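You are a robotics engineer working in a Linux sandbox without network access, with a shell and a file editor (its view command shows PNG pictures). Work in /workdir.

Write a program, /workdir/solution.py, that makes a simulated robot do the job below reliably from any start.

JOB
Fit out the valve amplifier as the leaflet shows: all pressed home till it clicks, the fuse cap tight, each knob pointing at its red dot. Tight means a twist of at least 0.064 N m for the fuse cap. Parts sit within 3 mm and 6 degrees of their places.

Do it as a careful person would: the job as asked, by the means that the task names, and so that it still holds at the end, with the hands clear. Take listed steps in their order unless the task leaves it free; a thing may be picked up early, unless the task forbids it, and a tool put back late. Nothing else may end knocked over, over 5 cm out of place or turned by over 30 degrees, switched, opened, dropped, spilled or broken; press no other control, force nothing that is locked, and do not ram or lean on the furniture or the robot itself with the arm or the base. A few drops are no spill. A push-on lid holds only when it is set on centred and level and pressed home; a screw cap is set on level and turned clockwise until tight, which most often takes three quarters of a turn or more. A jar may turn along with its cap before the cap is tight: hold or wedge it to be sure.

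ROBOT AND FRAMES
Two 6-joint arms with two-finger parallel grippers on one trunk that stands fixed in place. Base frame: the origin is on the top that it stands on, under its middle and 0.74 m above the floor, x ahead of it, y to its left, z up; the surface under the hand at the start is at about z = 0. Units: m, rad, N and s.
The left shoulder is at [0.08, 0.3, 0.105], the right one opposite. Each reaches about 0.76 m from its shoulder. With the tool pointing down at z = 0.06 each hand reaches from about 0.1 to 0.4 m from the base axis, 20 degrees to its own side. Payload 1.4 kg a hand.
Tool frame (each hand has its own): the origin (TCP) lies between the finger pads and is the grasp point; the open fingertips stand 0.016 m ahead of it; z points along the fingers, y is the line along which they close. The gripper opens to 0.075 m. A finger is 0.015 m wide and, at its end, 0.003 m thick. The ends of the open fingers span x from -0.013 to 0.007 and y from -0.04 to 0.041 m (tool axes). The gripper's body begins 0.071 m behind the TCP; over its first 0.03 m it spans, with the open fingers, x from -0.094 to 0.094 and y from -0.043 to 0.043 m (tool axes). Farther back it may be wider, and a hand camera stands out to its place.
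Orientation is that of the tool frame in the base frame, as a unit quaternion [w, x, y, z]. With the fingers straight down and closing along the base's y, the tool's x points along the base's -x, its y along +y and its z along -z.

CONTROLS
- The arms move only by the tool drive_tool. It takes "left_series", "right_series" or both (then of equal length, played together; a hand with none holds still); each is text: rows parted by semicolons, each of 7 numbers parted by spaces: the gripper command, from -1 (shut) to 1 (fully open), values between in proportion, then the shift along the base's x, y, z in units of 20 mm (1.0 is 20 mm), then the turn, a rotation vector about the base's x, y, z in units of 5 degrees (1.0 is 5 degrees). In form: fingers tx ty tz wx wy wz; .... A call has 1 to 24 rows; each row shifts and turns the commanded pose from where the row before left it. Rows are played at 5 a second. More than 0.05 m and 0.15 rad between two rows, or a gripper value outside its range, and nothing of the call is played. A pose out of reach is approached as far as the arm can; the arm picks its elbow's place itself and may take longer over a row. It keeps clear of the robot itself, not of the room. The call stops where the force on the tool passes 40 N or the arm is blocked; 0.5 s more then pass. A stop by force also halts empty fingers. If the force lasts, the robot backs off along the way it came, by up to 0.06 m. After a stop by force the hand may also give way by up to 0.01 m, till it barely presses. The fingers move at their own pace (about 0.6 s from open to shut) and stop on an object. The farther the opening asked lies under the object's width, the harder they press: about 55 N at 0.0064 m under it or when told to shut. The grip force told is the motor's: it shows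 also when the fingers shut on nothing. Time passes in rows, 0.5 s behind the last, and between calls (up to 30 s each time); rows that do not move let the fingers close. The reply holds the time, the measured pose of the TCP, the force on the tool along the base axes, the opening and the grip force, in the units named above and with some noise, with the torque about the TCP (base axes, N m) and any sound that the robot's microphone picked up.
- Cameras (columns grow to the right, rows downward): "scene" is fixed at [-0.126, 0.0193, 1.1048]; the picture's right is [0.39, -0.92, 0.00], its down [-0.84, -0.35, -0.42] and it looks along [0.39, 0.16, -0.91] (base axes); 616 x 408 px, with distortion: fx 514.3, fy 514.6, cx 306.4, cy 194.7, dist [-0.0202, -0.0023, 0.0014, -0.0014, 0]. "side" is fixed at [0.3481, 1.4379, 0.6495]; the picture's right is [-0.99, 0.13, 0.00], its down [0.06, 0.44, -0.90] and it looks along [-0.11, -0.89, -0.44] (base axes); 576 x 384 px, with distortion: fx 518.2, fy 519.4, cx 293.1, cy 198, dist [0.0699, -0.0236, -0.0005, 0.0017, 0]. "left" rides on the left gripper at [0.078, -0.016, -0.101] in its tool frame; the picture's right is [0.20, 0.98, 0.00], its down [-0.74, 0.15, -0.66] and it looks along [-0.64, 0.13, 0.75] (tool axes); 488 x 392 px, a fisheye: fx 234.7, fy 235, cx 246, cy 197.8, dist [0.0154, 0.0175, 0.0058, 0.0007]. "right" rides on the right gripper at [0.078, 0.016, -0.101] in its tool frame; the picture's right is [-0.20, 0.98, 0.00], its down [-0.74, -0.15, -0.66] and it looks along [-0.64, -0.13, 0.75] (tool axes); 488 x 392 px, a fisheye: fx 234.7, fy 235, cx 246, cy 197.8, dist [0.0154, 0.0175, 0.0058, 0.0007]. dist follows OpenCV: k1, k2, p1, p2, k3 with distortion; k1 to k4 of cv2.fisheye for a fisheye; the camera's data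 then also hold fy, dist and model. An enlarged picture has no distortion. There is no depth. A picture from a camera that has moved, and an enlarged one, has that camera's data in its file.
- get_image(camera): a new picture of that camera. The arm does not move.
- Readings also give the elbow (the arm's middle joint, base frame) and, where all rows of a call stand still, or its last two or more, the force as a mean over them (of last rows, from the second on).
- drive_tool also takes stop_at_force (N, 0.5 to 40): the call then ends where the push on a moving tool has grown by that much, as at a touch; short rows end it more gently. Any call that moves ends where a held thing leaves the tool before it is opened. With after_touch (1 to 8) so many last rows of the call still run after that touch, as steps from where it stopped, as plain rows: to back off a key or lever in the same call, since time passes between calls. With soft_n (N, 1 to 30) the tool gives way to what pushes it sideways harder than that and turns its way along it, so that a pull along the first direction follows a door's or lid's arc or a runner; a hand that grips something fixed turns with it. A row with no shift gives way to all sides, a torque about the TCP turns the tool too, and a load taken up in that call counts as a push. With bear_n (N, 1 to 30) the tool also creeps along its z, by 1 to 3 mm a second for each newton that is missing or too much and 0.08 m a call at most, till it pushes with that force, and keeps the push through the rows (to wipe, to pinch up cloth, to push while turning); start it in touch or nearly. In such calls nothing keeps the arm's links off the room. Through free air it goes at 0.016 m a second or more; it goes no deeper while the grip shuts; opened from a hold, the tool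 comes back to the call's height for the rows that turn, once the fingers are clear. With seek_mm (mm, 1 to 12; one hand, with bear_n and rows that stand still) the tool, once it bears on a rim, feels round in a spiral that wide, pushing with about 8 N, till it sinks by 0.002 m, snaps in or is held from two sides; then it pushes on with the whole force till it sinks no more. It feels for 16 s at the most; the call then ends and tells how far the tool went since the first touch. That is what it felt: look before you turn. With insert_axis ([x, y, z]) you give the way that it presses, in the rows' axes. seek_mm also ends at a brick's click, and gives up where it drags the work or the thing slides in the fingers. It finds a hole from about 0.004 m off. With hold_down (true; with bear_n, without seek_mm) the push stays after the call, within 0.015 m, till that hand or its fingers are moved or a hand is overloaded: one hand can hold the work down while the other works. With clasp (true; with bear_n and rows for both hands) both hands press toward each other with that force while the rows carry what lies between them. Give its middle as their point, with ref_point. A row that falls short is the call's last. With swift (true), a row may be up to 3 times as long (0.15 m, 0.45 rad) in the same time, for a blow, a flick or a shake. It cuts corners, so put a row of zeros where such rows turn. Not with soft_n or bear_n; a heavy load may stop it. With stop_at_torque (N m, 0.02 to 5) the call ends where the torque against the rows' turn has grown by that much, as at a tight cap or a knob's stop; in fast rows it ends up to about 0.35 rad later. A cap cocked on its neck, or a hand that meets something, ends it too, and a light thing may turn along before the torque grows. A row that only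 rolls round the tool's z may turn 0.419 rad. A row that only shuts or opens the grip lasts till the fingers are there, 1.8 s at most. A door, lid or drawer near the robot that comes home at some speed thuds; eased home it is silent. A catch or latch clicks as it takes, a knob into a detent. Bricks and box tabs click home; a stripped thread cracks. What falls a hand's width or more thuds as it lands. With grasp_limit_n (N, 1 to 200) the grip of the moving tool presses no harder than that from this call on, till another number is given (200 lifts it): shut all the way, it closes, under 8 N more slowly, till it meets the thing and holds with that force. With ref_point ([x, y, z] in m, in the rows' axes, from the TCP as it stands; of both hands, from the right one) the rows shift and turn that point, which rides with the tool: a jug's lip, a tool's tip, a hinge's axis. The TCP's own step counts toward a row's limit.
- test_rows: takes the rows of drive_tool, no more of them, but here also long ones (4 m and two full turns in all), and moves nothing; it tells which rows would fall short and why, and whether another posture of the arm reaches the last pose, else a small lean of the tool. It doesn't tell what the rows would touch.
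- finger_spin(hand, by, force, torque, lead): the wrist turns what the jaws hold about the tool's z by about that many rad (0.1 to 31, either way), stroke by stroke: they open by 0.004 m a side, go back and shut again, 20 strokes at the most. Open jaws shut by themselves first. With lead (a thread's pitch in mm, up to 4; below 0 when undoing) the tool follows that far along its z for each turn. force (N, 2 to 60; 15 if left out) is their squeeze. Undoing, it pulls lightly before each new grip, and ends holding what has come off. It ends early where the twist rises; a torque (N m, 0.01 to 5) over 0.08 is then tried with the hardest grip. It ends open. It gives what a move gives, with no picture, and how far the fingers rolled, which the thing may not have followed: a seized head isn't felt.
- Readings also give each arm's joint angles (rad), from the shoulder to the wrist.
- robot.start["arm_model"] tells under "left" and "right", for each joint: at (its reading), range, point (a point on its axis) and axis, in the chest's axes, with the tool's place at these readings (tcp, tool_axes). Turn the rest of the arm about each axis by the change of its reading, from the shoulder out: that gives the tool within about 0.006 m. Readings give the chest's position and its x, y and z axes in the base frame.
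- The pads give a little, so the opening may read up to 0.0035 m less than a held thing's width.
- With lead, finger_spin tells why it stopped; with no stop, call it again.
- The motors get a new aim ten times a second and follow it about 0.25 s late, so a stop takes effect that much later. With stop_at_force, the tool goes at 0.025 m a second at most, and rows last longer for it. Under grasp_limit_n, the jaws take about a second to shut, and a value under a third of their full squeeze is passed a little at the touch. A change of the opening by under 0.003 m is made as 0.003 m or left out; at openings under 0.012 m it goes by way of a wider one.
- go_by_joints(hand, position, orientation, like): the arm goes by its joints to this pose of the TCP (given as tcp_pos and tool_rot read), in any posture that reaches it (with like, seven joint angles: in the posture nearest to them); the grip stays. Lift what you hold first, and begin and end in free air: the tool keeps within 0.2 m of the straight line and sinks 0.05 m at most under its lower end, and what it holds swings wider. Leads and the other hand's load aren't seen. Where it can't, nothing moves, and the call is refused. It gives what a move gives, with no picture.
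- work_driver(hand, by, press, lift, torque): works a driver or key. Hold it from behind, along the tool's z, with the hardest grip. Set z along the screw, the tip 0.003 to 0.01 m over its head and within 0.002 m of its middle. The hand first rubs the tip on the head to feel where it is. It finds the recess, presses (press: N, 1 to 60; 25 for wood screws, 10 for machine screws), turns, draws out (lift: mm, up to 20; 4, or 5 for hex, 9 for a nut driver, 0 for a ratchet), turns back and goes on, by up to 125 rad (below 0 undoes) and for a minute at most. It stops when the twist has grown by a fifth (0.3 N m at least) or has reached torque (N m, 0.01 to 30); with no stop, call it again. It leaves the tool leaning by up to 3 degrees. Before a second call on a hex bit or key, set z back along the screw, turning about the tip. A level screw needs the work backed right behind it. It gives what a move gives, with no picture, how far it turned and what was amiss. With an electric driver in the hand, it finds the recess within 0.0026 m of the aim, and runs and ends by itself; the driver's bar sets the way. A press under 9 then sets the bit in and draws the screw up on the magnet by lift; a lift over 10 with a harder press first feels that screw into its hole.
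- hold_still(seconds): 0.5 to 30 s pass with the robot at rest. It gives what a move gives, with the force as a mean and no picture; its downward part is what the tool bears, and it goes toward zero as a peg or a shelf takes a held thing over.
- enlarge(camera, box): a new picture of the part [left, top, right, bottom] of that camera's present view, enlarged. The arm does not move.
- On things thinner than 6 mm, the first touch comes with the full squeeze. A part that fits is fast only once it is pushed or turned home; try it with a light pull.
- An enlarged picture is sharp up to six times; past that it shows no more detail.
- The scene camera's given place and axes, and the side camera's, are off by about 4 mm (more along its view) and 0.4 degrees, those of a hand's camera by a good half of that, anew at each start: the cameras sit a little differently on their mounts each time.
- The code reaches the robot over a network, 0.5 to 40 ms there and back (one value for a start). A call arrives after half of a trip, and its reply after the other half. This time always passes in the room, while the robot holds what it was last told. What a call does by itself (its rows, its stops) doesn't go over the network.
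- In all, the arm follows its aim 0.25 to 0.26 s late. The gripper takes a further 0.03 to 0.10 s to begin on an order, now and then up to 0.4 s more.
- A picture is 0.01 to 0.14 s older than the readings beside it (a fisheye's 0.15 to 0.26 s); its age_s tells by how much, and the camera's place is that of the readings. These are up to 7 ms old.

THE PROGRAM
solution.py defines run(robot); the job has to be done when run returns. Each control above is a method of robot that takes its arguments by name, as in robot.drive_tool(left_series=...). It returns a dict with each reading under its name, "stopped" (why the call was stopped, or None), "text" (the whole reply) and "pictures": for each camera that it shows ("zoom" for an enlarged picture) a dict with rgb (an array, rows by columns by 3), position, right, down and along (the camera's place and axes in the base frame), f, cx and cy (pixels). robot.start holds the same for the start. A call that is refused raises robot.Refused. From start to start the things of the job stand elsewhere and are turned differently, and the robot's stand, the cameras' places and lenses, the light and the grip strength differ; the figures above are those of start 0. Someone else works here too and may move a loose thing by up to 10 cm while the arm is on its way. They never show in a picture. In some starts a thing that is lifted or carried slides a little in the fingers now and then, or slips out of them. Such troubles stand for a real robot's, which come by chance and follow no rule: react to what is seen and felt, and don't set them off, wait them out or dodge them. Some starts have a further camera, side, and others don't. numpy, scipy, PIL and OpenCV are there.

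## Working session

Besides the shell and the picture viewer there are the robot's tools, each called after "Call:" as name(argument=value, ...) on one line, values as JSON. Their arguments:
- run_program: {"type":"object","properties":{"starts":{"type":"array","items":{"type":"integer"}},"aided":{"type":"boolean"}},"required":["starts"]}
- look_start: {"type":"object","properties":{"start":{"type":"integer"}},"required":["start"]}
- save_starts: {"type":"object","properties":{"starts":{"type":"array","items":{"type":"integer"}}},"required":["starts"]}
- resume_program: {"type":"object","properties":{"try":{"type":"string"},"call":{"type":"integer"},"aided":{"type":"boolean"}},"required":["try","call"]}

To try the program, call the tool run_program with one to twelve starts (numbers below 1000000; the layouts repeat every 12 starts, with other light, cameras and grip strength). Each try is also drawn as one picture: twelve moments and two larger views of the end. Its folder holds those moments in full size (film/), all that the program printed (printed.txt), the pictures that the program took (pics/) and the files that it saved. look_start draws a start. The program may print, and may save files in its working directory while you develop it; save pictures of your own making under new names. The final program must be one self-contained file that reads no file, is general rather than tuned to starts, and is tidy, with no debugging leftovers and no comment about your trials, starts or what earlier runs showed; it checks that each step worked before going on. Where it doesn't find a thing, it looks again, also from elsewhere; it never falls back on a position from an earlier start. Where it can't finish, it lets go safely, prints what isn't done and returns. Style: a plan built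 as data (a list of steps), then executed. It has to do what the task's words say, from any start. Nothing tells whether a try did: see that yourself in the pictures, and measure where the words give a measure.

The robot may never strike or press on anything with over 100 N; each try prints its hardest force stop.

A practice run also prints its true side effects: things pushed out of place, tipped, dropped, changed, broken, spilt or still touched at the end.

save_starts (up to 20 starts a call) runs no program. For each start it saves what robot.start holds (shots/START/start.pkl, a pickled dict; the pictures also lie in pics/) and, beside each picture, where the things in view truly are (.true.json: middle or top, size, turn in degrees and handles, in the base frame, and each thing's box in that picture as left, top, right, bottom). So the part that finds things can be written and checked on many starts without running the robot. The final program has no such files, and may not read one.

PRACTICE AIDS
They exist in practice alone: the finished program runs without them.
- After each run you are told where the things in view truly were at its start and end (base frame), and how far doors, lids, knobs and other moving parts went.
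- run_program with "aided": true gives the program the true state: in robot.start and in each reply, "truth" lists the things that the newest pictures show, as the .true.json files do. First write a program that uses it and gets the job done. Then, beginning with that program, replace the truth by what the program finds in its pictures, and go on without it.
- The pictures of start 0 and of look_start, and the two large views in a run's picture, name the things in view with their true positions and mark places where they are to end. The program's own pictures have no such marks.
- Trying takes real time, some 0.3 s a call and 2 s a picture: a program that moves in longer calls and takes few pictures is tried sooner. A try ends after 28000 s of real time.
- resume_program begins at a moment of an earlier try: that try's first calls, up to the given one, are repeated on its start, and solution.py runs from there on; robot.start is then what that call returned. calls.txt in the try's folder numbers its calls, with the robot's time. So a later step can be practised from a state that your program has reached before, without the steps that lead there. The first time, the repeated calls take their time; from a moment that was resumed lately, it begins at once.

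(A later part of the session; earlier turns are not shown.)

Call:
run_program(starts=[0], aided=true)

```text
start 0: the program ran to its end; ended at 1 s after 12 calls; force stops 0; side effects: band tee is still touched; picture: runs/003_start0/film.png
truly, at the start (base frame, m): valve amplifier chassis middle [0.293, 0.282, 0.057], turned -83.0 degrees; ceramic fuse middle [0.286, -0.048, 0.024], turned -59.0 degrees; output valve middle [0.137, 0.647, 0.015], turned -55.0 degrees; output valve middle [0.305, 0.585, 0.052], turned -90.0 degrees; rectifier valve middle [0.245, 0.515, 0.056], turned -90.0 degrees; preamp valve middle [0.18, 0.515, 0.042], turned -90.0 degrees; valve shield middle [0.309, 0.034, 0.052], turned -59.0 degrees; preamp valve middle [0.31, 0.515, 0.042], turned -90.0 degrees; valve shield middle [0.369, -0.065, 0.052], turned -59.0 degrees; pointer knob middle [0.203, -0.03, 0.029], turned -59.0 degrees; pointer knob middle [0.233, -0.08, 0.029], turned -59.0 degrees; pointer knob middle [0.263, -0.13, 0.029], turned -59.0 degrees; fuse cap middle [0.316, -0.097, 0.033], turned -59.0 degrees; pilot lens middle [0.256, 0.002, 0.029], turned -59.0 degrees; red band t-shirt middle [0.377, -0.272, 0.037], its own corners (two of the hem, then the upper outer ends) [[0.436, -0.247, 0.001], [0.386, -0.294, 0.001], [0.271, -0.261, 0.006], [0.351, -0.232, 0.001]], the middle of its top edge [0.363, -0.255, 0.073], 17% lying open; amplifier leaflet middle [0.556, 0.133, 0.133], turned -84.0 degrees
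truly, at the end (base frame, m): valve amplifier chassis middle [0.293, 0.282, 0.057], turned -83.0 degrees; ceramic fuse middle [0.286, -0.048, 0.024], turned -59.0 degrees; output valve middle [0.137, 0.647, 0.015], turned -55.0 degrees; output valve middle [0.305, 0.585, 0.052], turned -90.0 degrees; rectifier valve middle [0.245, 0.515, 0.056], turned -90.0 degrees; preamp valve middle [0.18, 0.515, 0.042], turned -90.0 degrees; valve shield middle [0.309, 0.034, 0.052], turned -59.0 degrees; preamp valve middle [0.31, 0.515, 0.042], turned -90.0 degrees; valve shield middle [0.369, -0.065, 0.052], turned -59.0 degrees; pointer knob middle [0.203, -0.03, 0.029], turned -59.0 degrees; pointer knob middle [0.233, -0.08, 0.029], turned -59.0 degrees; pointer knob middle [0.263, -0.13, 0.029], turned -59.0 degrees; fuse cap middle [0.316, -0.097, 0.033], turned -59.0 degrees; pilot lens middle [0.256, 0.002, 0.029], turned -59.0 degrees; red band t-shirt middle [0.377, -0.272, 0.037], its own corners (two of the hem, then the upper outer ends) [[0.436, -0.247, 0.001], [0.386, -0.294, 0.001], [0.271, -0.261, 0.006], [0.351, -0.232, 0.001]], the middle of its top edge [0.363, -0.255, 0.073], 17% lying open; amplifier leaflet middle [0.556, 0.133, 0.133], turned -84.0 degrees
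osition': array([0.3212, 0.2814, 0.2156]), 'right': array([-2.013e-01,  9.795e-01, -1.000e-04]), 'down': array([0.7521, 0.1546, 0.6407]), 'along': array([ 0.6276,  0.1289, -0.7678]), 'f': 326.3, 'cx': 222.2, 'cy': 493.5, 'age_s': 0.168} (488, 488, 3)
{'position': array([0.3212, 0.2814, 0.2156]), 'right': array([-2.013e-01,  9.795e-01, -1.000e-04]), 'down': array([0.7521, 0.1546, 0.6407]), 'along': array([ 0.6276,  0.1289, -0.7678]), 'f': 980.1, 'cx': 196.5, 'cy': 919.6, 'age_s': 0.165} (488, 488, 3)
dict_keys(['stopped', 'text', 'taken', 'truth', 'pictures']) taken
dict_keys(['stopped', 'text', 'time', 'left_tcp_pos', 'left_tool_rot', 'left_contact_force', 'left_ft_torque', 'left_gripper_width', 'left_finger_force', 'left_joint angles', 'left_elbow', 'left hand out of reach, approached as far as the arm can', 'right_tcp_pos', 'right_tool_rot', 'right_contact_force', 'right_ft_torque', 'right_gripper_width', 'right_finger_force', 'right_joint angles', 'right_elbow', "left joints allow a turn about the tool's z of", 'chest position', 'chest axes', 'truth', 'pictures']) time: 1.0
left_tcp_pos: [0.3965, 0.3146, 0.1491]
left_tool_rot: [-0.008, 0.0, 1.0, -0.002]
left_contact_force: [-0.5, 0.1, -1.5]
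left_ft_torque: [0.02, -0.01, 0.03]
left_gripper_width: 0.075
left_finger_force: 0.0
left_joint angles: [-0.04, 0.457, 0.0, 1.166, 1.532, 1.567, -0.04]
left_elbow: [0.197, 0.3049, 0.3422]
left hand out of reach, approached as far as the arm can: row 1 (row 1: joint 4 at its end (1 is at the shoulder); short by 0.006 m and 0.0 rad)
right_tcp_pos: [0.3971, -0.2968, 0.1204]
right_tool_rot: [-0.017, 0.0, 1.0, 0.002]
right_contact_force: [-0.5, 0.0, -0.2]
right_ft_torque: [-0.02, -0.02, 0.01]
right_gripper_width: 0.075
right_finger_force: 0.0
right_joint angles: [0.007, 0.461, 0.0, 1.281, 1.433, 1.567, 0.007]
right_elbow: [0.197, -0.2989, 0.3411]
left joints allow a turn about the tool's z of: [2.094, -2.094]
chest position: [0.0, -0.0001, 0.105]
chest axes: [[1.0, 0.0, 0.0], [0.0, 1.0, 0.0], [0.0, 0.0, 1.0]] dict_keys([])
['Refused', '__class__', '__delattr__', '__dict__', '__dir__', '__doc__', '__eq__', '__firstlineno__', '__format__', '__ge__', '__getattr__', '__getattribute__', '__getstate__', '__gt__', '__hash__', '__init__', '__init_subclass__', '__le__', '__lt__', '__module__', '__ne__', '__new__', '__reduce__', '__reduce_ex__', '__repr__', '__setattr__', '__sizeof__', '__static_attributes__', '__str__', '__subclasshook__', '__weakref__', '_answer', '_n', 'start']
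```

```bash
cd /workdir; cat runs/003_start0/printed.txt | head -20; ls runs/003_start0/pics; python3 -c "
from PIL import Image
W=Image.new('RGB',(616*3,411*2))
for i in range(6):
    W.paste(Image.open(f'runs/003_start0/pics/{i+2:03d}_zoom.png'),((i%3)*616,(i//3)*411))
W.save('/tmp/a.png')
"
```

```text
2.26 times; it has an f, cx and cy of its own
{'position': array([-0.126 ,  0.0193,  1.1048]), 'right': array([ 0.3856, -0.9227,  0.    ]), 'down': array([-0.8359, -0.3493, -0.4235]), 'along': array([ 0.3907,  0.1633, -0.9059]), 'f': 1164.1, 'cx': 105.5, 'cy': 398.5, 'age_s': 0.035} (411, 616, 3)
(411, 616, 3) dict_keys(['stopped', 'text', '5.09 times; it has an f, cx and cy of its own', 'truth', 'pictures'])
(411, 616, 3) dict_keys(['stopped', 'text', '5.07 times; it has an f, cx and cy of its own', 'truth', 'pictures'])
(411, 616, 3) dict_keys(['stopped', 'text', '5.11 times; it has an f, cx and cy of its own', 'truth', 'pictures'])
(411, 616, 3) dict_keys(['stopped', 'text', '4.54 times; it has an f, cx and cy of its own', 'truth', 'pictures'])
(411, 616, 3) dict_keys(['stopped', 'text', '3.72 times; it has an f, cx and cy of its own', 'truth', 'pictures'])
(411, 616, 3) dict_keys(['stopped', 'text', '3.72 times; it has an f, cx and cy of its own', 'truth', 'pictures'])
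(411, 616, 3) dict_keys(['stopped', 'text', '3.73 times; it has an f, cx and cy of its own', 'truth', 'pictures'])
{'position': array([0.3212, 0.2814, 0.2156]), 'right': array([-2.013e-01,  9.795e-01, -1.000e-04]), 'down': array([0.7521, 0.1546, 0.6407]), 'along': array([ 0.6276,  0.1289, -0.7678]), 'f': 326.3, 'cx': 222.2, 'cy': 493.5, 'age_s': 0.168} (488, 488, 3)
{'position': array([0.3212, 0.2814, 0.2156]), 'right': array([-2.013e-01,  9.795e-01, -1.000e-04]), 'down': array([0.7521, 0.1546, 0.6407]), 'along': array([ 0.6276,  0.1289, -0.7678]), 'f': 980.1, 'cx': 196.5, 'cy': 919.6, 'age_s': 0.165} (488, 488, 3)
dict_keys(['stopped', 'text', 'taken', 'truth', 'pictures']) taken
dict_keys(['stopped', 'text', 'time', 'left_tcp_pos', 'left_tool_rot', 'left_contact_force', 'left_ft_torque', 'left_gripper_width', 'left_finger_force', 'left_joint angles', 'left_elbow', 'left hand out of reach, approached as far as the arm can', 'right_tcp_pos', 'right_tool_rot', 'right_contact_force', 'right_ft_torque', 'right_gripper_width', 'right_finger_force', 'right_joint angles', 'right_elbow', "left joints allow a turn about the tool's z of", 'chest position', 'chest axes', 'truth', 'pictures']) time: 1.0
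left_tcp_pos: [0.3965, 0.3146, 0.1491]
left_tool_rot: [-0.008, 0.0, 1.0, -0.002]
left_contact_force: [-0.5, 0.1, -1.5]
left_ft_torque: [0.02, -0.01, 0.03]
left_gripper_width: 0.075
left_finger_force: 0.0
left_joint angles: [-0.04, 0.457, 0.0, 1.166, 1.532, 1.567, -0.04]
000_left.json
000_left.png
000_right.json
000_right.png
000_scene.json
000_scene.png
000_side.json
000_side.png
001_zoom.json
001_zoom.png
002_zoom.json
002_zoom.png
003_zoom.json
003_zoom.png
004_zoom.json
004_zoom.png
005_zoom.json
005_zoom.png
006_zoom.json
006_zoom.png
007_zoom.json
007_zoom.png
008_zoom.json
008_zoom.png
009_zoom.json
009_zoom.png
010_zoom.json
010_zoom.png
011_left.json
011_left.png
```

View /tmp/a.png

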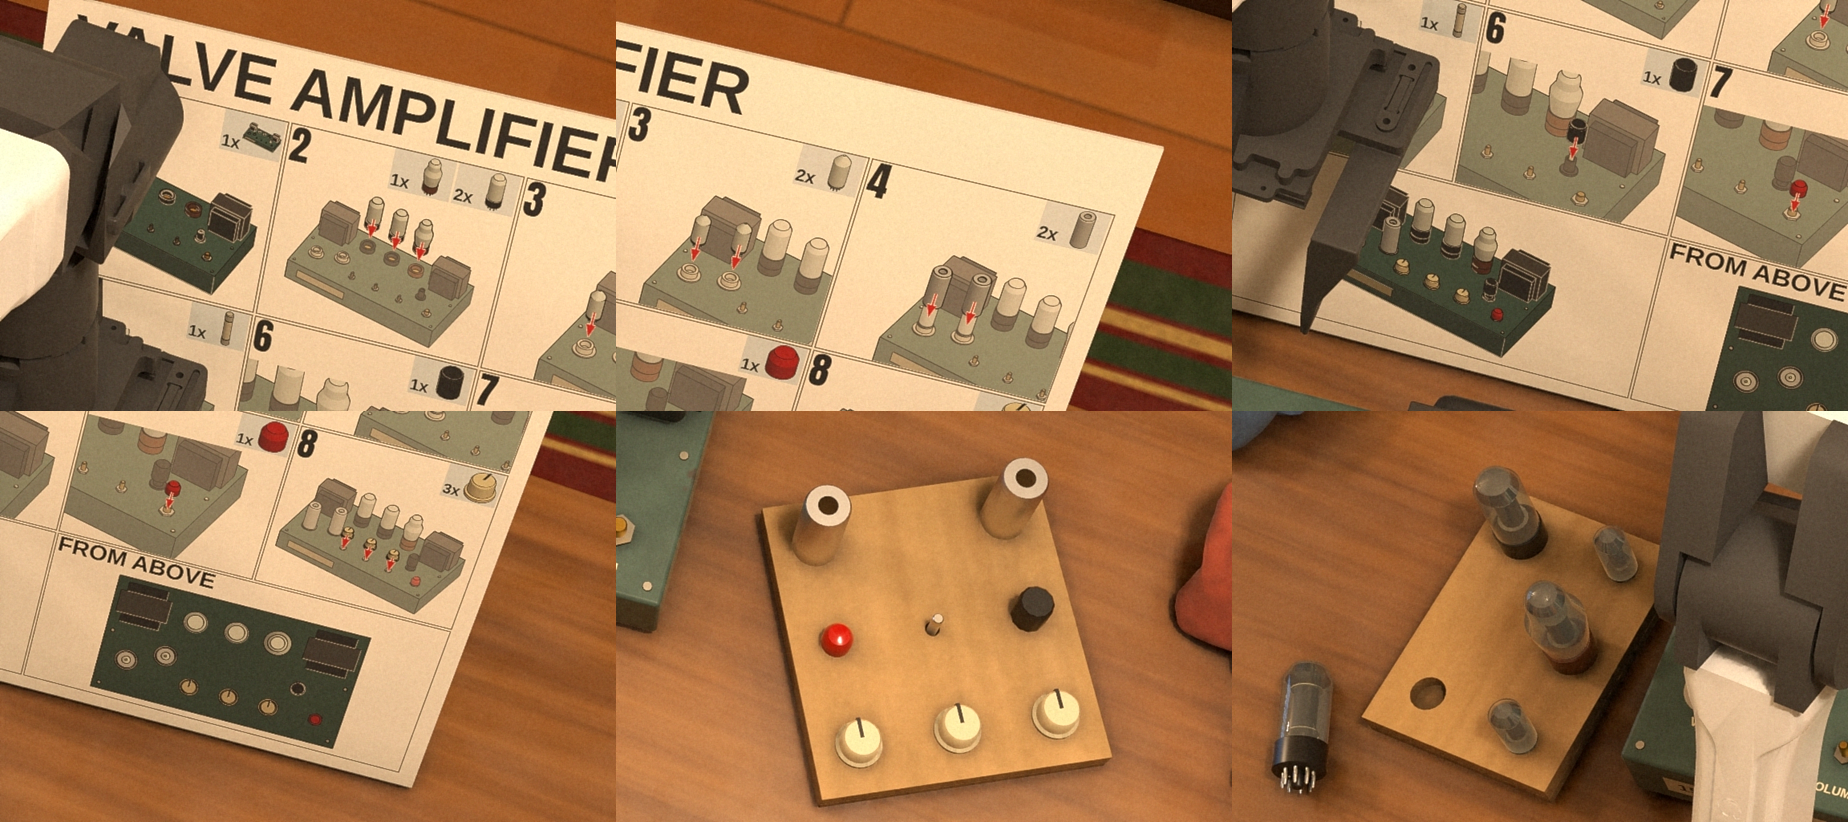

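```bash
cd /workdir; cat > solution.py <<'E'
import numpy as np, json
def proj(p,X):
    d=np.array(X)-p['position']; x=d@p['right']/(d@p['along']); y=d@p['down']/(d@p['along'])
    return p['cx']+p['f']*x,p['cy']+p['f']*y
def run(robot):
    T=robot.start['truth']; print(T)
    p=robot.start['pictures']['scene']
    ch=[t for t in T if 'chassis' in t['name']][0]
    c=np.array(ch['centre']); a=np.radians(ch['yaw']); ex=np.array([np.cos(a),np.sin(a),0]); ey=np.array([-np.sin(a),np.cos(a),0])
    for dx in (-0.11,0,0.11):
        u,v=proj(p,c+dx*ex)
        robot.enlarge(camera='scene',box=[int(u-51),int(v-34),int(u+51),int(v+34)])
E
```

```text
(no output)
```

Call:
run_program(starts=[2,7], aided=true)

```text
start 2: the program ran to its end; ended at 0 s after 3 calls; force stops 0; side effects: none; picture: runs/004_start2/film.png
truly, at the start (base frame, m): valve amplifier chassis middle [0.302, 0.084, 0.057], turned -99.0 degrees; ceramic fuse middle [0.241, -0.215, 0.024], turned -96.0 degrees; output valve middle [0.185, 0.385, 0.052], turned -90.0 degrees; output valve middle [0.305, 0.385, 0.052], turned -90.0 degrees; rectifier valve middle [0.245, 0.315, 0.056], turned -90.0 degrees; preamp valve middle [0.18, 0.315, 0.042], turned -90.0 degrees; valve shield middle [0.308, -0.164, 0.052], turned -96.0 degrees; preamp valve middle [0.31, 0.315, 0.042], turned -90.0 degrees; valve shield middle [0.297, -0.279, 0.052], turned -96.0 degrees; pointer knob middle [0.185, -0.151, 0.029], turned -96.0 degrees; pointer knob middle [0.179, -0.209, 0.029], turned -96.0 degrees; pointer knob middle [0.173, -0.267, 0.029], turned -96.0 degrees; fuse cap middle [0.235, -0.273, 0.033], turned -96.0 degrees; pilot lens middle [0.247, -0.158, 0.029], turned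 -96.0 degrees; valve block middle [0.245, 0.35, 0.01], turned -90.0 degrees; red band t-shirt middle [0.377, -0.473, 0.037], its own corners (two of the hem, then the upper outer ends) [[0.436, -0.447, 0.001], [0.386, -0.494, 0.001], [0.272, -0.461, 0.006], [0.351, -0.432, 0.001]], the middle of its top edge [0.365, -0.459, 0.076], 16% lying open
truly, at the end (base frame, m): valve amplifier chassis middle [0.302, 0.084, 0.057], turned -99.0 degrees; ceramic fuse middle [0.241, -0.215, 0.024], turned -96.0 degrees; output valve middle [0.185, 0.385, 0.052], turned -90.0 degrees; output valve middle [0.305, 0.385, 0.052], turned -90.0 degrees; rectifier valve middle [0.245, 0.315, 0.056], turned -90.0 degrees; preamp valve middle [0.18, 0.315, 0.042], turned -90.0 degrees; valve shield middle [0.308, -0.164, 0.052], turned -96.0 degrees; preamp valve middle [0.31, 0.315, 0.042], turned -90.0 degrees; valve shield middle [0.297, -0.279, 0.052], turned -96.0 degrees; pointer knob middle [0.185, -0.151, 0.029], turned -96.0 degrees; pointer knob middle [0.179, -0.209, 0.029], turned -96.0 degrees; pointer knob middle [0.173, -0.267, 0.029], turned -96.0 degrees; fuse cap middle [0.235, -0.273, 0.033], turned -96.0 degrees; pilot lens middle [0.247, -0.158, 0.029], turned -96.0 degrees; valve block middle [0.245, 0.35, 0.01], turned -90.0 degrees; red band t-shirt middle [0.377, -0.473, 0.037], its own corners (two of the hem, then the upper outer ends) [[0.436, -0.447, 0.001], [0.386, -0.494, 0.001], [0.272, -0.461, 0.006], [0.351, -0.432, 0.001]], the middle of its top edge [0.365, -0.459, 0.076], 16% lying open
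amplifier chassis', 'centre': [0.302, 0.084, 0.057], 'size': [0.34, 0.18, 0.114], 'yaw': -99.0, 'tilt': 0, 'foot_top_z': [0.0, 0.114]}, {'name': 'ceramic fuse', 'centre': [0.241, -0.215, 0.024], 'size': [0.006, 0.006, 0.032], 'yaw': -96.0, 'tilt': 0, 'foot_top_z': [0.008, 0.04]}, {'name': 'output valve', 'centre': [0.185, 0.385, 0.052], 'size': [0.032, 0.032, 0.085], 'yaw': -90.0, 'tilt': 0, 'foot_top_z': [0.01, 0.095]}, {'name': 'output valve', 'centre': [0.305, 0.385, 0.052], 'size': [0.032, 0.032, 0.085], 'yaw': -90.0, 'tilt': 0, 'foot_top_z': [0.01, 0.095]}, {'name': 'rectifier valve', 'centre': [0.245, 0.315, 0.056], 'size': [0.037, 0.037, 0.092], 'yaw': -90.0, 'tilt': 0, 'foot_top_z': [0.01, 0.102]}, {'name': 'preamp valve', 'centre': [0.18, 0.315, 0.042], 'size': [0.021, 0.021, 0.057], 'yaw': -90.0, 'tilt': 0, 'foot_top_z': [0.013, 0.07]}, {'name': 'valve shield', 'centre': [0.308, -0.164, 0.052], 'size': [0.028, 0.028, 0.064], 'yaw': -96.0, 'tilt': 0, 'foot_top_z': [0.02, 0.084]}, {'name': 'preamp valve', 'centre': [0.31, 0.315, 0.042], 'size': [0.021, 0.021, 0.057], 'yaw': -90.0, 'tilt': 0, 'foot_top_z': [0.013, 0.07]}, {'name': 'valve shield', 'centre': [0.297, -0.279, 0.052], 'size': [0.028, 0.028, 0.064], 'yaw': -96.0, 'tilt': 0, 'foot_top_z': [0.02, 0.084]}, {'name': 'pointer knob', 'centre': [0.185, -0.151, 0.029], 'size': [0.024, 0.024, 0.018], 'yaw': -96.0, 'tilt': 0, 'foot_top_z': [0.02, 0.038]}, {'name': 'pointer knob', 'centre': [0.179, -0.209, 0.029], 'size': [0.024, 0.024, 0.018], 'yaw': -96.0, 'tilt': 0, 'foot_top_z': [0.02, 0.038]}, {'name': 'pointer knob', 'centre': [0.173, -0.267, 0.029], 'size': [0.024, 0.024, 0.018], 'yaw': -96.0, 'tilt': 0, 'foot_top_z': [0.02, 0.038]}, {'name': 'fuse cap', 'centre': [0.235, -0.273, 0.033], 'size': [0.021, 0.021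, 0.025], 'yaw': -96.0, 'tilt': 0, 'foot_top_z': [0.02, 0.045]}, {'name': 'pilot lens', 'centre': [0.247, -0.158, 0.029], 'size': [0.018, 0.018, 0.017], 'yaw': -96.0, 'tilt': 0, 'foot_top_z': [0.02, 0.037]}, {'name': 'valve block', 'centre': [0.245, 0.35, 0.01], 'size': [0.13, 0.18, 0.02], 'yaw': -90.0, 'tilt': 0, 'foot_top_z': [0.0, 0.02]}, {'name': 'red band t-shirt', 'centre': [0.377, -0.473, 0.037], 'corners': [[0.414, -0.379, 0.075], [0.251, -0.486, 0.005], [0.345, -0.584, 0.003], [0.459, -0.463, 0.069]], 'top_z': 0.111, 'own_corners': [[0.436, -0.447, 0.001], [0.386, -0.494, 0.001], [0.272, -0.461, 0.006], [0.351, -0.432, 0.001]], 'lies_open': 0.16, 'neck': [0.365, -0.459, 0.076]}]

start 7: the program ran to its end; ended at 0 s after 3 calls; force stops 0; side effects: none; picture: runs/004_start7/film.png
truly, at the start (base frame, m): valve amplifier chassis middle [0.24, 0.085, 0.057], turned 79.0 degrees; ceramic fuse middle [0.283, -0.254, 0.024], turned -87.0 degrees; output valve middle [0.161, 0.449, 0.015], turned 72.0 degrees; output valve middle [0.305, 0.385, 0.052], turned -90.0 degrees; rectifier valve middle [0.245, 0.315, 0.056], turned -90.0 degrees; preamp valve middle [0.18, 0.315, 0.042], turned -90.0 degrees; valve shield middle [0.342, -0.193, 0.052], turned -87.0 degrees; preamp valve middle [0.31, 0.315, 0.042], turned -90.0 degrees; valve shield middle [0.347, -0.309, 0.052], turned -87.0 degrees; pointer knob middle [0.218, -0.2, 0.029], turned -87.0 degrees; pointer knob middle [0.221, -0.258, 0.029], turned -87.0 degrees; pointer knob middle [0.224, -0.315, 0.029], turned -87.0 degrees; fuse cap middle [0.286, -0.312, 0.033], turned -87.0 degrees; pilot lens middle [0.28, -0.197, 0.029], turned -87.0 degrees; amplifier parts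 board middle [0.283, -0.254, 0.01], turned -87.0 degrees; valve block middle [0.245, 0.35, 0.01], turned -90.0 degrees
truly, at the end (base frame, m): valve amplifier chassis middle [0.24, 0.085, 0.057], turned 79.0 degrees; ceramic fuse middle [0.283, -0.254, 0.024], turned -87.0 degrees; output valve middle [0.161, 0.449, 0.015], turned 72.0 degrees; output valve middle [0.305, 0.385, 0.052], turned -90.0 degrees; rectifier valve middle [0.245, 0.315, 0.056], turned -90.0 degrees; preamp valve middle [0.18, 0.315, 0.042], turned -90.0 degrees; valve shield middle [0.342, -0.193, 0.052], turned -87.0 degrees; preamp valve middle [0.31, 0.315, 0.042], turned -90.0 degrees; valve shield middle [0.347, -0.309, 0.052], turned -87.0 degrees; pointer knob middle [0.218, -0.2, 0.029], turned -87.0 degrees; pointer knob middle [0.221, -0.258, 0.029], turned -87.0 degrees; pointer knob middle [0.224, -0.315, 0.029], turned -87.0 degrees; fuse cap middle [0.286, -0.312, 0.033], turned -87.0 degrees; pilot lens middle [0.28, -0.197, 0.029], turned -87.0 degrees; amplifier parts board middle [0.283, -0.254, 0.01], turned -87.0 degrees; valve block middle [0.245, 0.35, 0.01], turned -90.0 degrees
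[{'name': 'valve amplifier chassis', 'centre': [0.24, 0.085, 0.057], 'size': [0.34, 0.18, 0.114], 'yaw': 79.0, 'tilt': 0, 'foot_top_z': [0.0, 0.114]}, {'name': 'ceramic fuse', 'centre': [0.283, -0.254, 0.024], 'size': [0.006, 0.006, 0.032], 'yaw': -87.0, 'tilt': 0, 'foot_top_z': [0.008, 0.04]}, {'name': 'output valve', 'centre': [0.161, 0.449, 0.015], 'size': [0.032, 0.032, 0.085], 'yaw': 72.0, 'tilt': 91, 'foot_top_z': [-0.004, 0.035]}, {'name': 'output valve', 'centre': [0.305, 0.385, 0.052], 'size': [0.032, 0.032, 0.085], 'yaw': -90.0, 'tilt': 0, 'foot_top_z': [0.01, 0.095]}, {'name': 'rectifier valve', 'centre': [0.245, 0.315, 0.056], 'size': [0.037, 0.037, 0.092], 'yaw': -90.0, 'tilt': 0, 'foot_top_z': [0.01, 0.102]}, {'name': 'preamp valve', 'centre': [0.18, 0.315, 0.042], 'size': [0.021, 0.021, 0.057], 'yaw': -90.0, 'tilt': 0, 'foot_top_z': [0.013, 0.07]}, {'name': 'valve shield', 'centre': [0.342, -0.193, 0.052], 'size': [0.028, 0.028, 0.064], 'yaw': -87.0, 'tilt': 0, 'foot_top_z': [0.02, 0.084]}, {'name': 'preamp valve', 'centre': [0.31, 0.315, 0.042], 'size': [0.021, 0.021, 0.057], 'yaw': -90.0, 'tilt': 0, 'foot_top_z': [0.013, 0.07]}, {'name': 'valve shield', 'centre': [0.347, -0.309, 0.052], 'size': [0.028, 0.028, 0.064], 'yaw': -87.0, 'tilt': 0, 'foot_top_z': [0.02, 0.084]}, {'name': 'pointer knob', 'centre': [0.218, -0.2, 0.029], 'size': [0.024, 0.024, 0.018], 'yaw': -87.0, 'tilt': 0, 'foot_top_z': [0.02, 0.038]}, {'name': 'pointer knob', 'centre': [0.221, -0.258, 0.029], 'size': [0.024, 0.024, 0.018], 'yaw': -87.0, 'tilt': 0, 'foot_top_z': [0.02, 0.038]}, {'name': 'pointer knob', 'centre': [0.224, -0.315, 0.029], 'size': [0.024, 0.024, 0.018], 'yaw': -87.0, 'tilt': 0, 'foot_top_z': [0.02, 0.038]}, {'name': 'fuse cap', 'centre': [0.286, -0.312, 0.033], 'size':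 [0.021, 0.021, 0.025], 'yaw': -87.0, 'tilt': 0, 'foot_top_z': [0.02, 0.045]}, {'name': 'pilot lens', 'centre': [0.28, -0.197, 0.029], 'size': [0.018, 0.018, 0.017], 'yaw': -87.0, 'tilt': 0, 'foot_top_z': [0.02, 0.037]}, {'name': 'amplifier parts board', 'centre': [0.283, -0.254, 0.01], 'size': [0.17, 0.18, 0.02], 'yaw': -87.0, 'tilt': 0, 'foot_top_z': [0.0, 0.02]}, {'name': 'valve block', 'centre': [0.245, 0.35, 0.01], 'size': [0.13, 0.18, 0.02], 'yaw': -90.0, 'tilt': 0, 'foot_top_z': [0.0, 0.02]}]
```

```bash
cd /workdir; python3 -c "
from PIL import Image
W=Image.new('RGB',(616*3,411*2))
for j,s in enumerate([2,7]):
  for i in range(3):
    W.paste(Image.open(f'runs/004_start{s}/pics/{i+1:03d}_zoom.png'),((i%3)*616,j*411))
W.save('/tmp/a.png')
"
```

```text
(no output)
```

View /tmp/a.png

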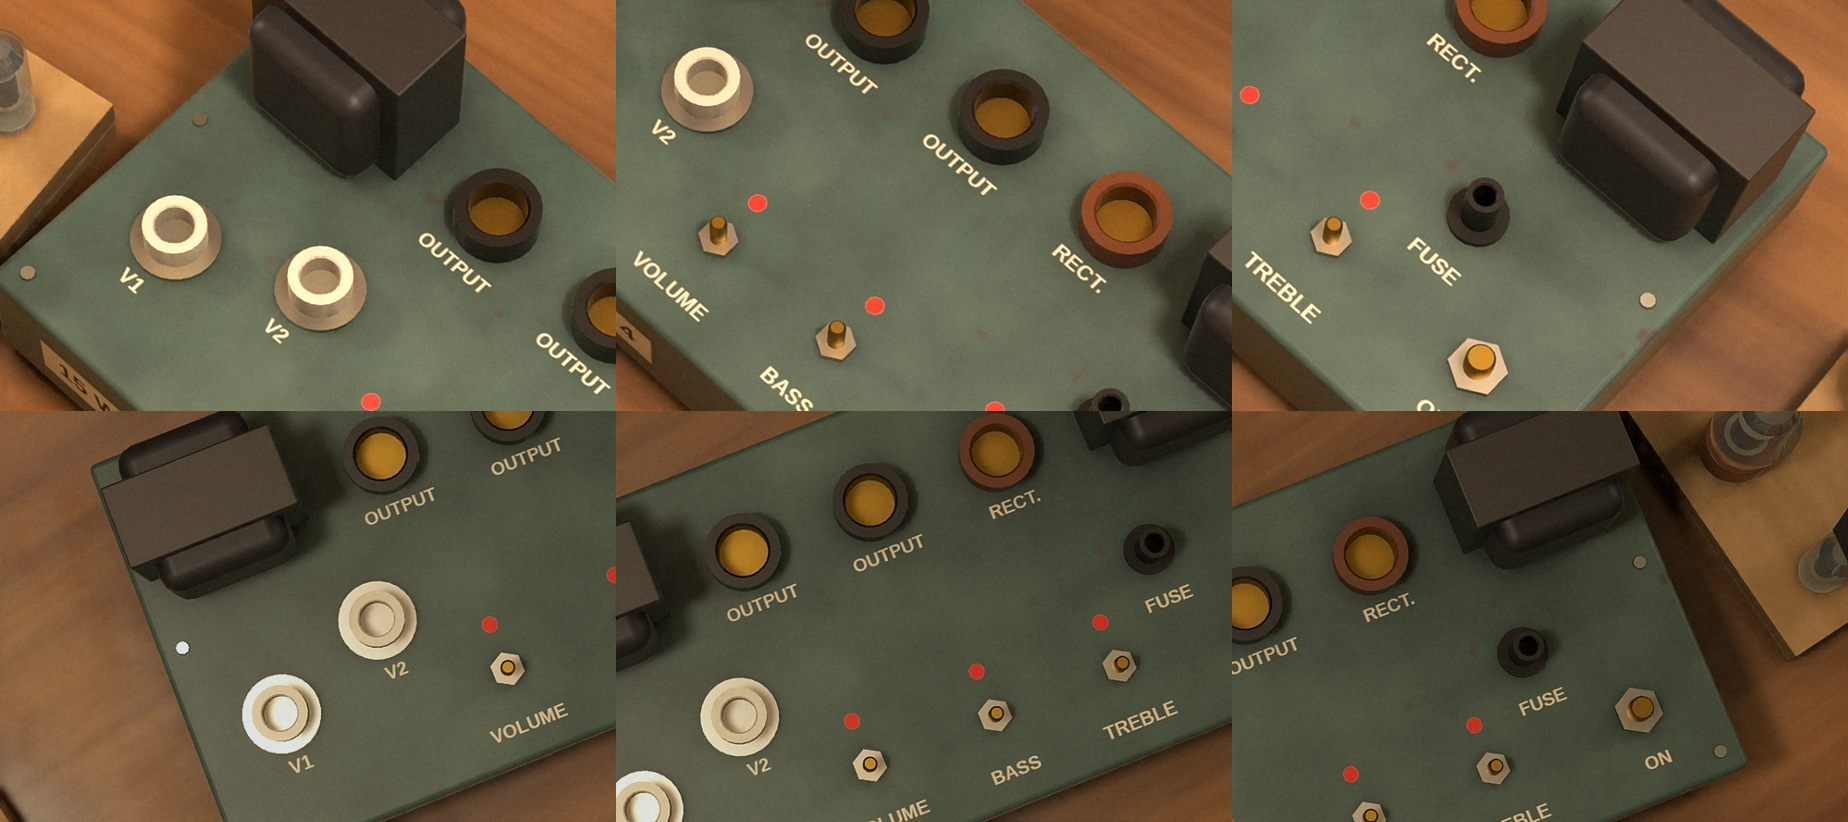

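View /workdir/runs/004_start7/film.png

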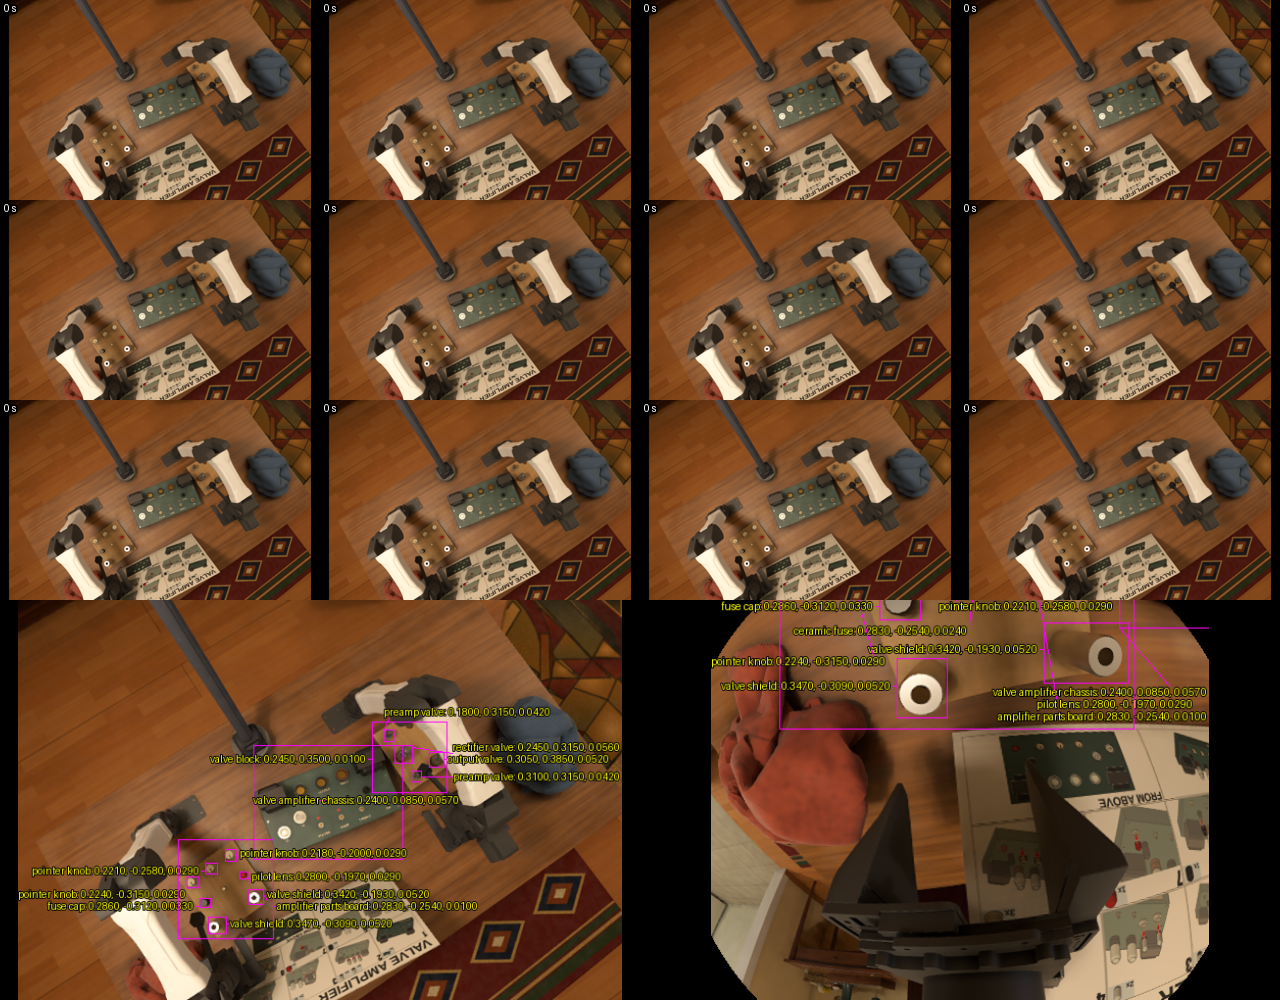

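```bash
mkdir -p /workdir/dev; cd /workdir/dev; cat > kin0.py <<'E'
import pickle, numpy as np
from scipy.spatial.transform import Rotation as Rot
np.set_printoptions(precision=4,suppress=True,linewidth=160)
for s in (0,5,9):
  d=pickle.load(open(f'../shots/{s}/start.pkl','rb'))
  print(d['chest position'], d['left_tcp_pos'], d['right_tcp_pos'])
  for h in ('left','right'):
    m=d['arm_model'][h]
    # move to zero configuration
    P=np.array(m['point']);A=np.array(m['axis']);at=np.array(m['at']);tcp=np.array(m['tcp']);R=np.array(m['tool_axes']).T
    for i in range(6,-1,-1):
        if i==2: continue
        q=-(at[i]-(np.pi/2 if i==5 else 0))
        r=Rot.from_rotvec(A[i]/np.linalg.norm(A[i])*q).as_matrix()
        P[i+1:]=(P[i+1:]-P[i])@r.T+P[i];A[i+1:]=A[i+1:]@r.T;tcp=r@(tcp-P[i])+P[i];R=r@R
    if s==0: print(P,A,R)
    print(h,tcp)
E
python3 kin0.py
```

```text
[0.0, -0.0001, 0.105] [0.3975, 0.2967, 0.1131] [0.3971, -0.2969, 0.1204]
[[ 0.06    0.3    -0.0409]
 [ 0.08    0.2999  0.    ]
 [ 0.08    0.2999  0.    ]
 [ 0.0799  0.3     0.264 ]
 [ 0.0199  0.3     0.5091]
 [-0.0196  0.3001  0.5831]
 [ 0.0198  0.3     0.6184]] [[ 0.      0.     -1.    ]
 [ 0.      1.      0.    ]
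 [ 0.      0.      0.    ]
 [ 0.      1.      0.    ]
 [ 0.      1.     -0.    ]
 [-1.      0.     -0.    ]
 [ 0.     -0.0001 -1.    ]] [[ 1.      0.0001 -0.    ]
 [-0.0001  1.      0.0001]
 [ 0.     -0.      1.    ]]
left [0.0639 0.3001 0.7494]
[[ 0.06   -0.3    -0.0409]
 [ 0.08   -0.2999  0.    ]
 [ 0.08   -0.2999  0.    ]
 [ 0.08   -0.3     0.264 ]
 [ 0.02   -0.3     0.509 ]
 [-0.0196 -0.3001  0.583 ]
 [ 0.0199 -0.3     0.6184]] [[ 0.      0.      1.    ]
 [-0.0001  1.      0.    ]
 [ 0.      0.      0.    ]
 [-0.0001  1.      0.    ]
 [-0.0001  1.      0.    ]
 [ 1.      0.0001 -0.0001]
 [ 0.0001  0.      1.    ]] [[ 1.     -0.0001  0.0001]
 [ 0.0001  1.      0.    ]
 [-0.0001 -0.      1.    ]]
right [ 0.0639 -0.3     0.7493]
[-0.0, 0.0, 0.1049] [0.3977, 0.2966, 0.1145] [0.3967, -0.297, 0.1215]
left [0.0641 0.3    0.7493]
right [ 0.0641 -0.3     0.7494]
[-0.0001, -0.0001, 0.1051] [0.3976, 0.2975, 0.103] [0.3879, -0.2205, 0.1204]
left [0.064  0.3    0.7493]
right [ 0.0639 -0.3     0.7493]
```

```bash
cd /workdir; cat > solution.py <<'E'
import numpy as np, time
np.set_printoptions(precision=4,suppress=True,linewidth=160)
def run(robot):
    def d(rows,**k):
        t=time.time()
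        r=robot.drive_tool(left_series=';'.join(rows),**k)
        print(rows[0],len(rows),'->',r['time'],r['left_tcp_pos'],r['left_tool_rot'],r['left_contact_force'],r['left_joint angles'],r['stopped'],round(time.time()-t,2))
        return r
    for i in range(2): d(['1 0 0 0 0 0 0'])
    d(['1 -1 0 0.4 0 0 0']*4)
    for i in range(2): d(['1 0 0 0 0 0 0'])
    for i in range(6): d(['1 0.025 0 0 0 0 0'])
    for i in range(6): d(['1 -0.025 0 0 0 0 0'])
    for i in range(6): d(['1 0 0.025 0 0 0 0'])
    for i in range(6): d(['1 0 -0.05 0 0 0 0'])
    for i in range(6): d(['1 0 0 -0.05 0 0 0'])
    for i in range(6): d(['1 0 0 0.05 0 0 0'])
    for i in range(4): d(['1 0 0 0 0.1 0 0'])
    for i in range(4): d(['1 0 0 0 0 0.1 0'])
    for i in range(4): d(['1 0 0 0 0 0 0.1'])
    r=robot.hold_still(seconds=2); print(r['text'])
    r=d(['1 0 0 0 0 0 0']*3); print(r['text'])
    t=time.time(); robot.get_image(camera='left'); print(time.time()-t)
    t=time.time(); robot.enlarge(camera='left',box=[200,100,300,200]); print(time.time()-t)
    print(robot.test_rows(left_series='1 0 0 5 0 0 0')['text'])
E
```

```text
(no output)
```

Call:
run_program(starts=[2], aided=true)

```text
start 2: the program ran to its end; ended at 44 s after 58 calls; force stops 0; side effects: none; picture: runs/005_start2/film.png
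truly, at the start (base frame, m): valve amplifier chassis middle [0.302, 0.084, 0.057], turned -99.0 degrees; ceramic fuse middle [0.241, -0.215, 0.024], turned -96.0 degrees; output valve middle [0.185, 0.385, 0.052], turned -90.0 degrees; output valve middle [0.305, 0.385, 0.052], turned -90.0 degrees; rectifier valve middle [0.245, 0.315, 0.056], turned -90.0 degrees; preamp valve middle [0.18, 0.315, 0.042], turned -90.0 degrees; valve shield middle [0.308, -0.164, 0.052], turned -96.0 degrees; preamp valve middle [0.31, 0.315, 0.042], turned -90.0 degrees; valve shield middle [0.297, -0.279, 0.052], turned -96.0 degrees; pointer knob middle [0.185, -0.151, 0.029], turned -96.0 degrees; pointer knob middle [0.179, -0.209, 0.029], turned -96.0 degrees; pointer knob middle [0.173, -0.267, 0.029], turned -96.0 degrees; fuse cap middle [0.235, -0.273, 0.033], turned -96.0 degrees; pilot lens middle [0.247, -0.158, 0.029], turned -96.0 degrees; valve block middle [0.245, 0.35, 0.01], turned -90.0 degrees; red band t-shirt middle [0.377, -0.473, 0.037], its own corners (two of the hem, then the upper outer ends) [[0.436, -0.447, 0.001], [0.386, -0.494, 0.001], [0.272, -0.461, 0.006], [0.351, -0.432, 0.001]], the middle of its top edge [0.365, -0.459, 0.076], 16% lying open
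truly, at the end (base frame, m): valve amplifier chassis middle [0.302, 0.084, 0.057], turned -99.0 degrees; ceramic fuse middle [0.241, -0.215, 0.024], turned -96.0 degrees; output valve middle [0.185, 0.385, 0.052], turned -90.0 degrees; output valve middle [0.305, 0.385, 0.052], turned -90.0 degrees; rectifier valve middle [0.245, 0.315, 0.056], turned -90.0 degrees; preamp valve middle [0.18, 0.315, 0.042], turned -90.0 degrees; valve shield middle [0.308, -0.164, 0.052], turned -96.0 degrees; preamp valve middle [0.31, 0.315, 0.042], turned -90.0 degrees; valve shield middle [0.297, -0.279, 0.052], turned -96.0 degrees; pointer knob middle [0.185, -0.151, 0.029], turned -96.0 degrees; pointer knob middle [0.179, -0.209, 0.029], turned -96.0 degrees; pointer knob middle [0.173, -0.267, 0.029], turned -96.0 degrees; fuse cap middle [0.235, -0.273, 0.033], turned -96.0 degrees; pilot lens middle [0.247, -0.158, 0.029], turned -96.0 degrees; valve block middle [0.245, 0.35, 0.01], turned -90.0 degrees; red band t-shirt middle [0.377, -0.473, 0.037], its own corners (two of the hem, then the upper outer ends) [[0.436, -0.447, 0.001], [0.386, -0.494, 0.001], [0.272, -0.461, 0.006], [0.351, -0.432, 0.001]], the middle of its top edge [0.365, -0.459, 0.076], 16% lying open
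 0.166, 0.0, 1.576, 1.459, 1.599, 0.049] None 0.55
1 0 0 0 0 0 0.1 1 -> 39.5 [0.3172, 0.2941, 0.1457] [-0.029, -0.009, 0.999, 0.015] [0.7, -0.7, 0.2] [0.033, 0.166, 0.0, 1.576, 1.459, 1.599, 0.052] None 0.53
1 0 0 0 0 0 0.1 1 -> 40.2 [0.3172, 0.2945, 0.1456] [-0.029, -0.013, 0.999, 0.015] [0.7, 0.2, 0.8] [0.031, 0.166, 0.0, 1.576, 1.459, 1.599, 0.058] None 0.51
time: 42.8
left_tcp_pos: [0.3172, 0.2942, 0.1456]
left_tool_rot: [-0.029, -0.015, 0.999, 0.015]
left_contact_force: [-0.4, 0.1, -0.8]
left_mean force: [0.0, 0.13, -0.06]
left_ft_torque: [-0.02, -0.03, -0.04]
left_gripper_width: 0.075
left_finger_force: 0.1
left_joint angles: [0.031, 0.166, 0.0, 1.576, 1.459, 1.599, 0.063]
left_elbow: [0.1229, 0.2981, 0.3648]
right_tcp_pos: [0.3981, -0.2956, 0.1205]
right_tool_rot: [-0.013, 0.001, 1.0, 0.005]
right_contact_force: [0.2, -0.1, -0.5]
right_mean force: [-0.22, -0.06, 0.01]
right_ft_torque: [0.0, 0.02, 0.02]
right_gripper_width: 0.075
right_finger_force: 0.2
right_joint angles: [0.007, 0.459, 0.0, 1.281, 1.429, 1.56, 0.009]
right_elbow: [0.197, -0.299, 0.3422]
chest position: [-0.0001, 0.0, 0.1049]
chest axes: [[1.0, 0.0, 0.0], [0.0, 1.0, 0.0], [0.0, 0.0, 1.0]]
1 0 0 0 0 0 0 3 -> 43.9 [0.3172, 0.2942, 0.1456] [-0.029, -0.015, 0.999, 0.015] [0.1, 0.2, 0.3] [0.031, 0.166, 0.0, 1.576, 1.459, 1.599, 0.063] None 0.97
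time: 43.9
left_tcp_pos: [0.3172, 0.2942, 0.1456]
left_tool_rot: [-0.029, -0.015, 0.999, 0.015]
left_contact_force: [0.1, 0.2, 0.3]
left_mean force: [0.19, 0.05, -0.05]
left_ft_torque: [0.03, -0.01, -0.01]
left_gripper_width: 0.075
left_finger_force: 0.1
left_joint angles: [0.031, 0.166, 0.0, 1.576, 1.459, 1.599, 0.063]
left_elbow: [0.1229, 0.2981, 0.3648]
right_tcp_pos: [0.3981, -0.2956, 0.1205]
right_tool_rot: [-0.013, 0.001, 1.0, 0.005]
right_contact_force: [-0.7, -0.1, -0.4]
right_mean force: [-0.22, 0.1, -0.23]
right_ft_torque: [-0.01, 0.04, 0.0]
right_gripper_width: 0.075
right_finger_force: 0.0
right_joint angles: [0.007, 0.459, 0.0, 1.281, 1.429, 1.56, 0.009]
right_elbow: [0.197, -0.299, 0.3422]
left joints allow a turn about the tool's z of: [2.269, -2.094]
chest position: [-0.0001, 0.0, 0.1049]
chest axes: [[1.0, 0.0, 0.0], [0.0, 1.0, 0.0], [0.0, 0.0, 1.0]]
0.7402019500732422
0.49614953994750977
left hand would fall short: row 1 (row 1: joint 4 at its end (1 is at the shoulder); short by 0.083 m and 0.0 rad; no clear posture reaches the last pose from here; it does with the tool turned by [0.017, -0.524, -0.017] rad about the base axes)
```

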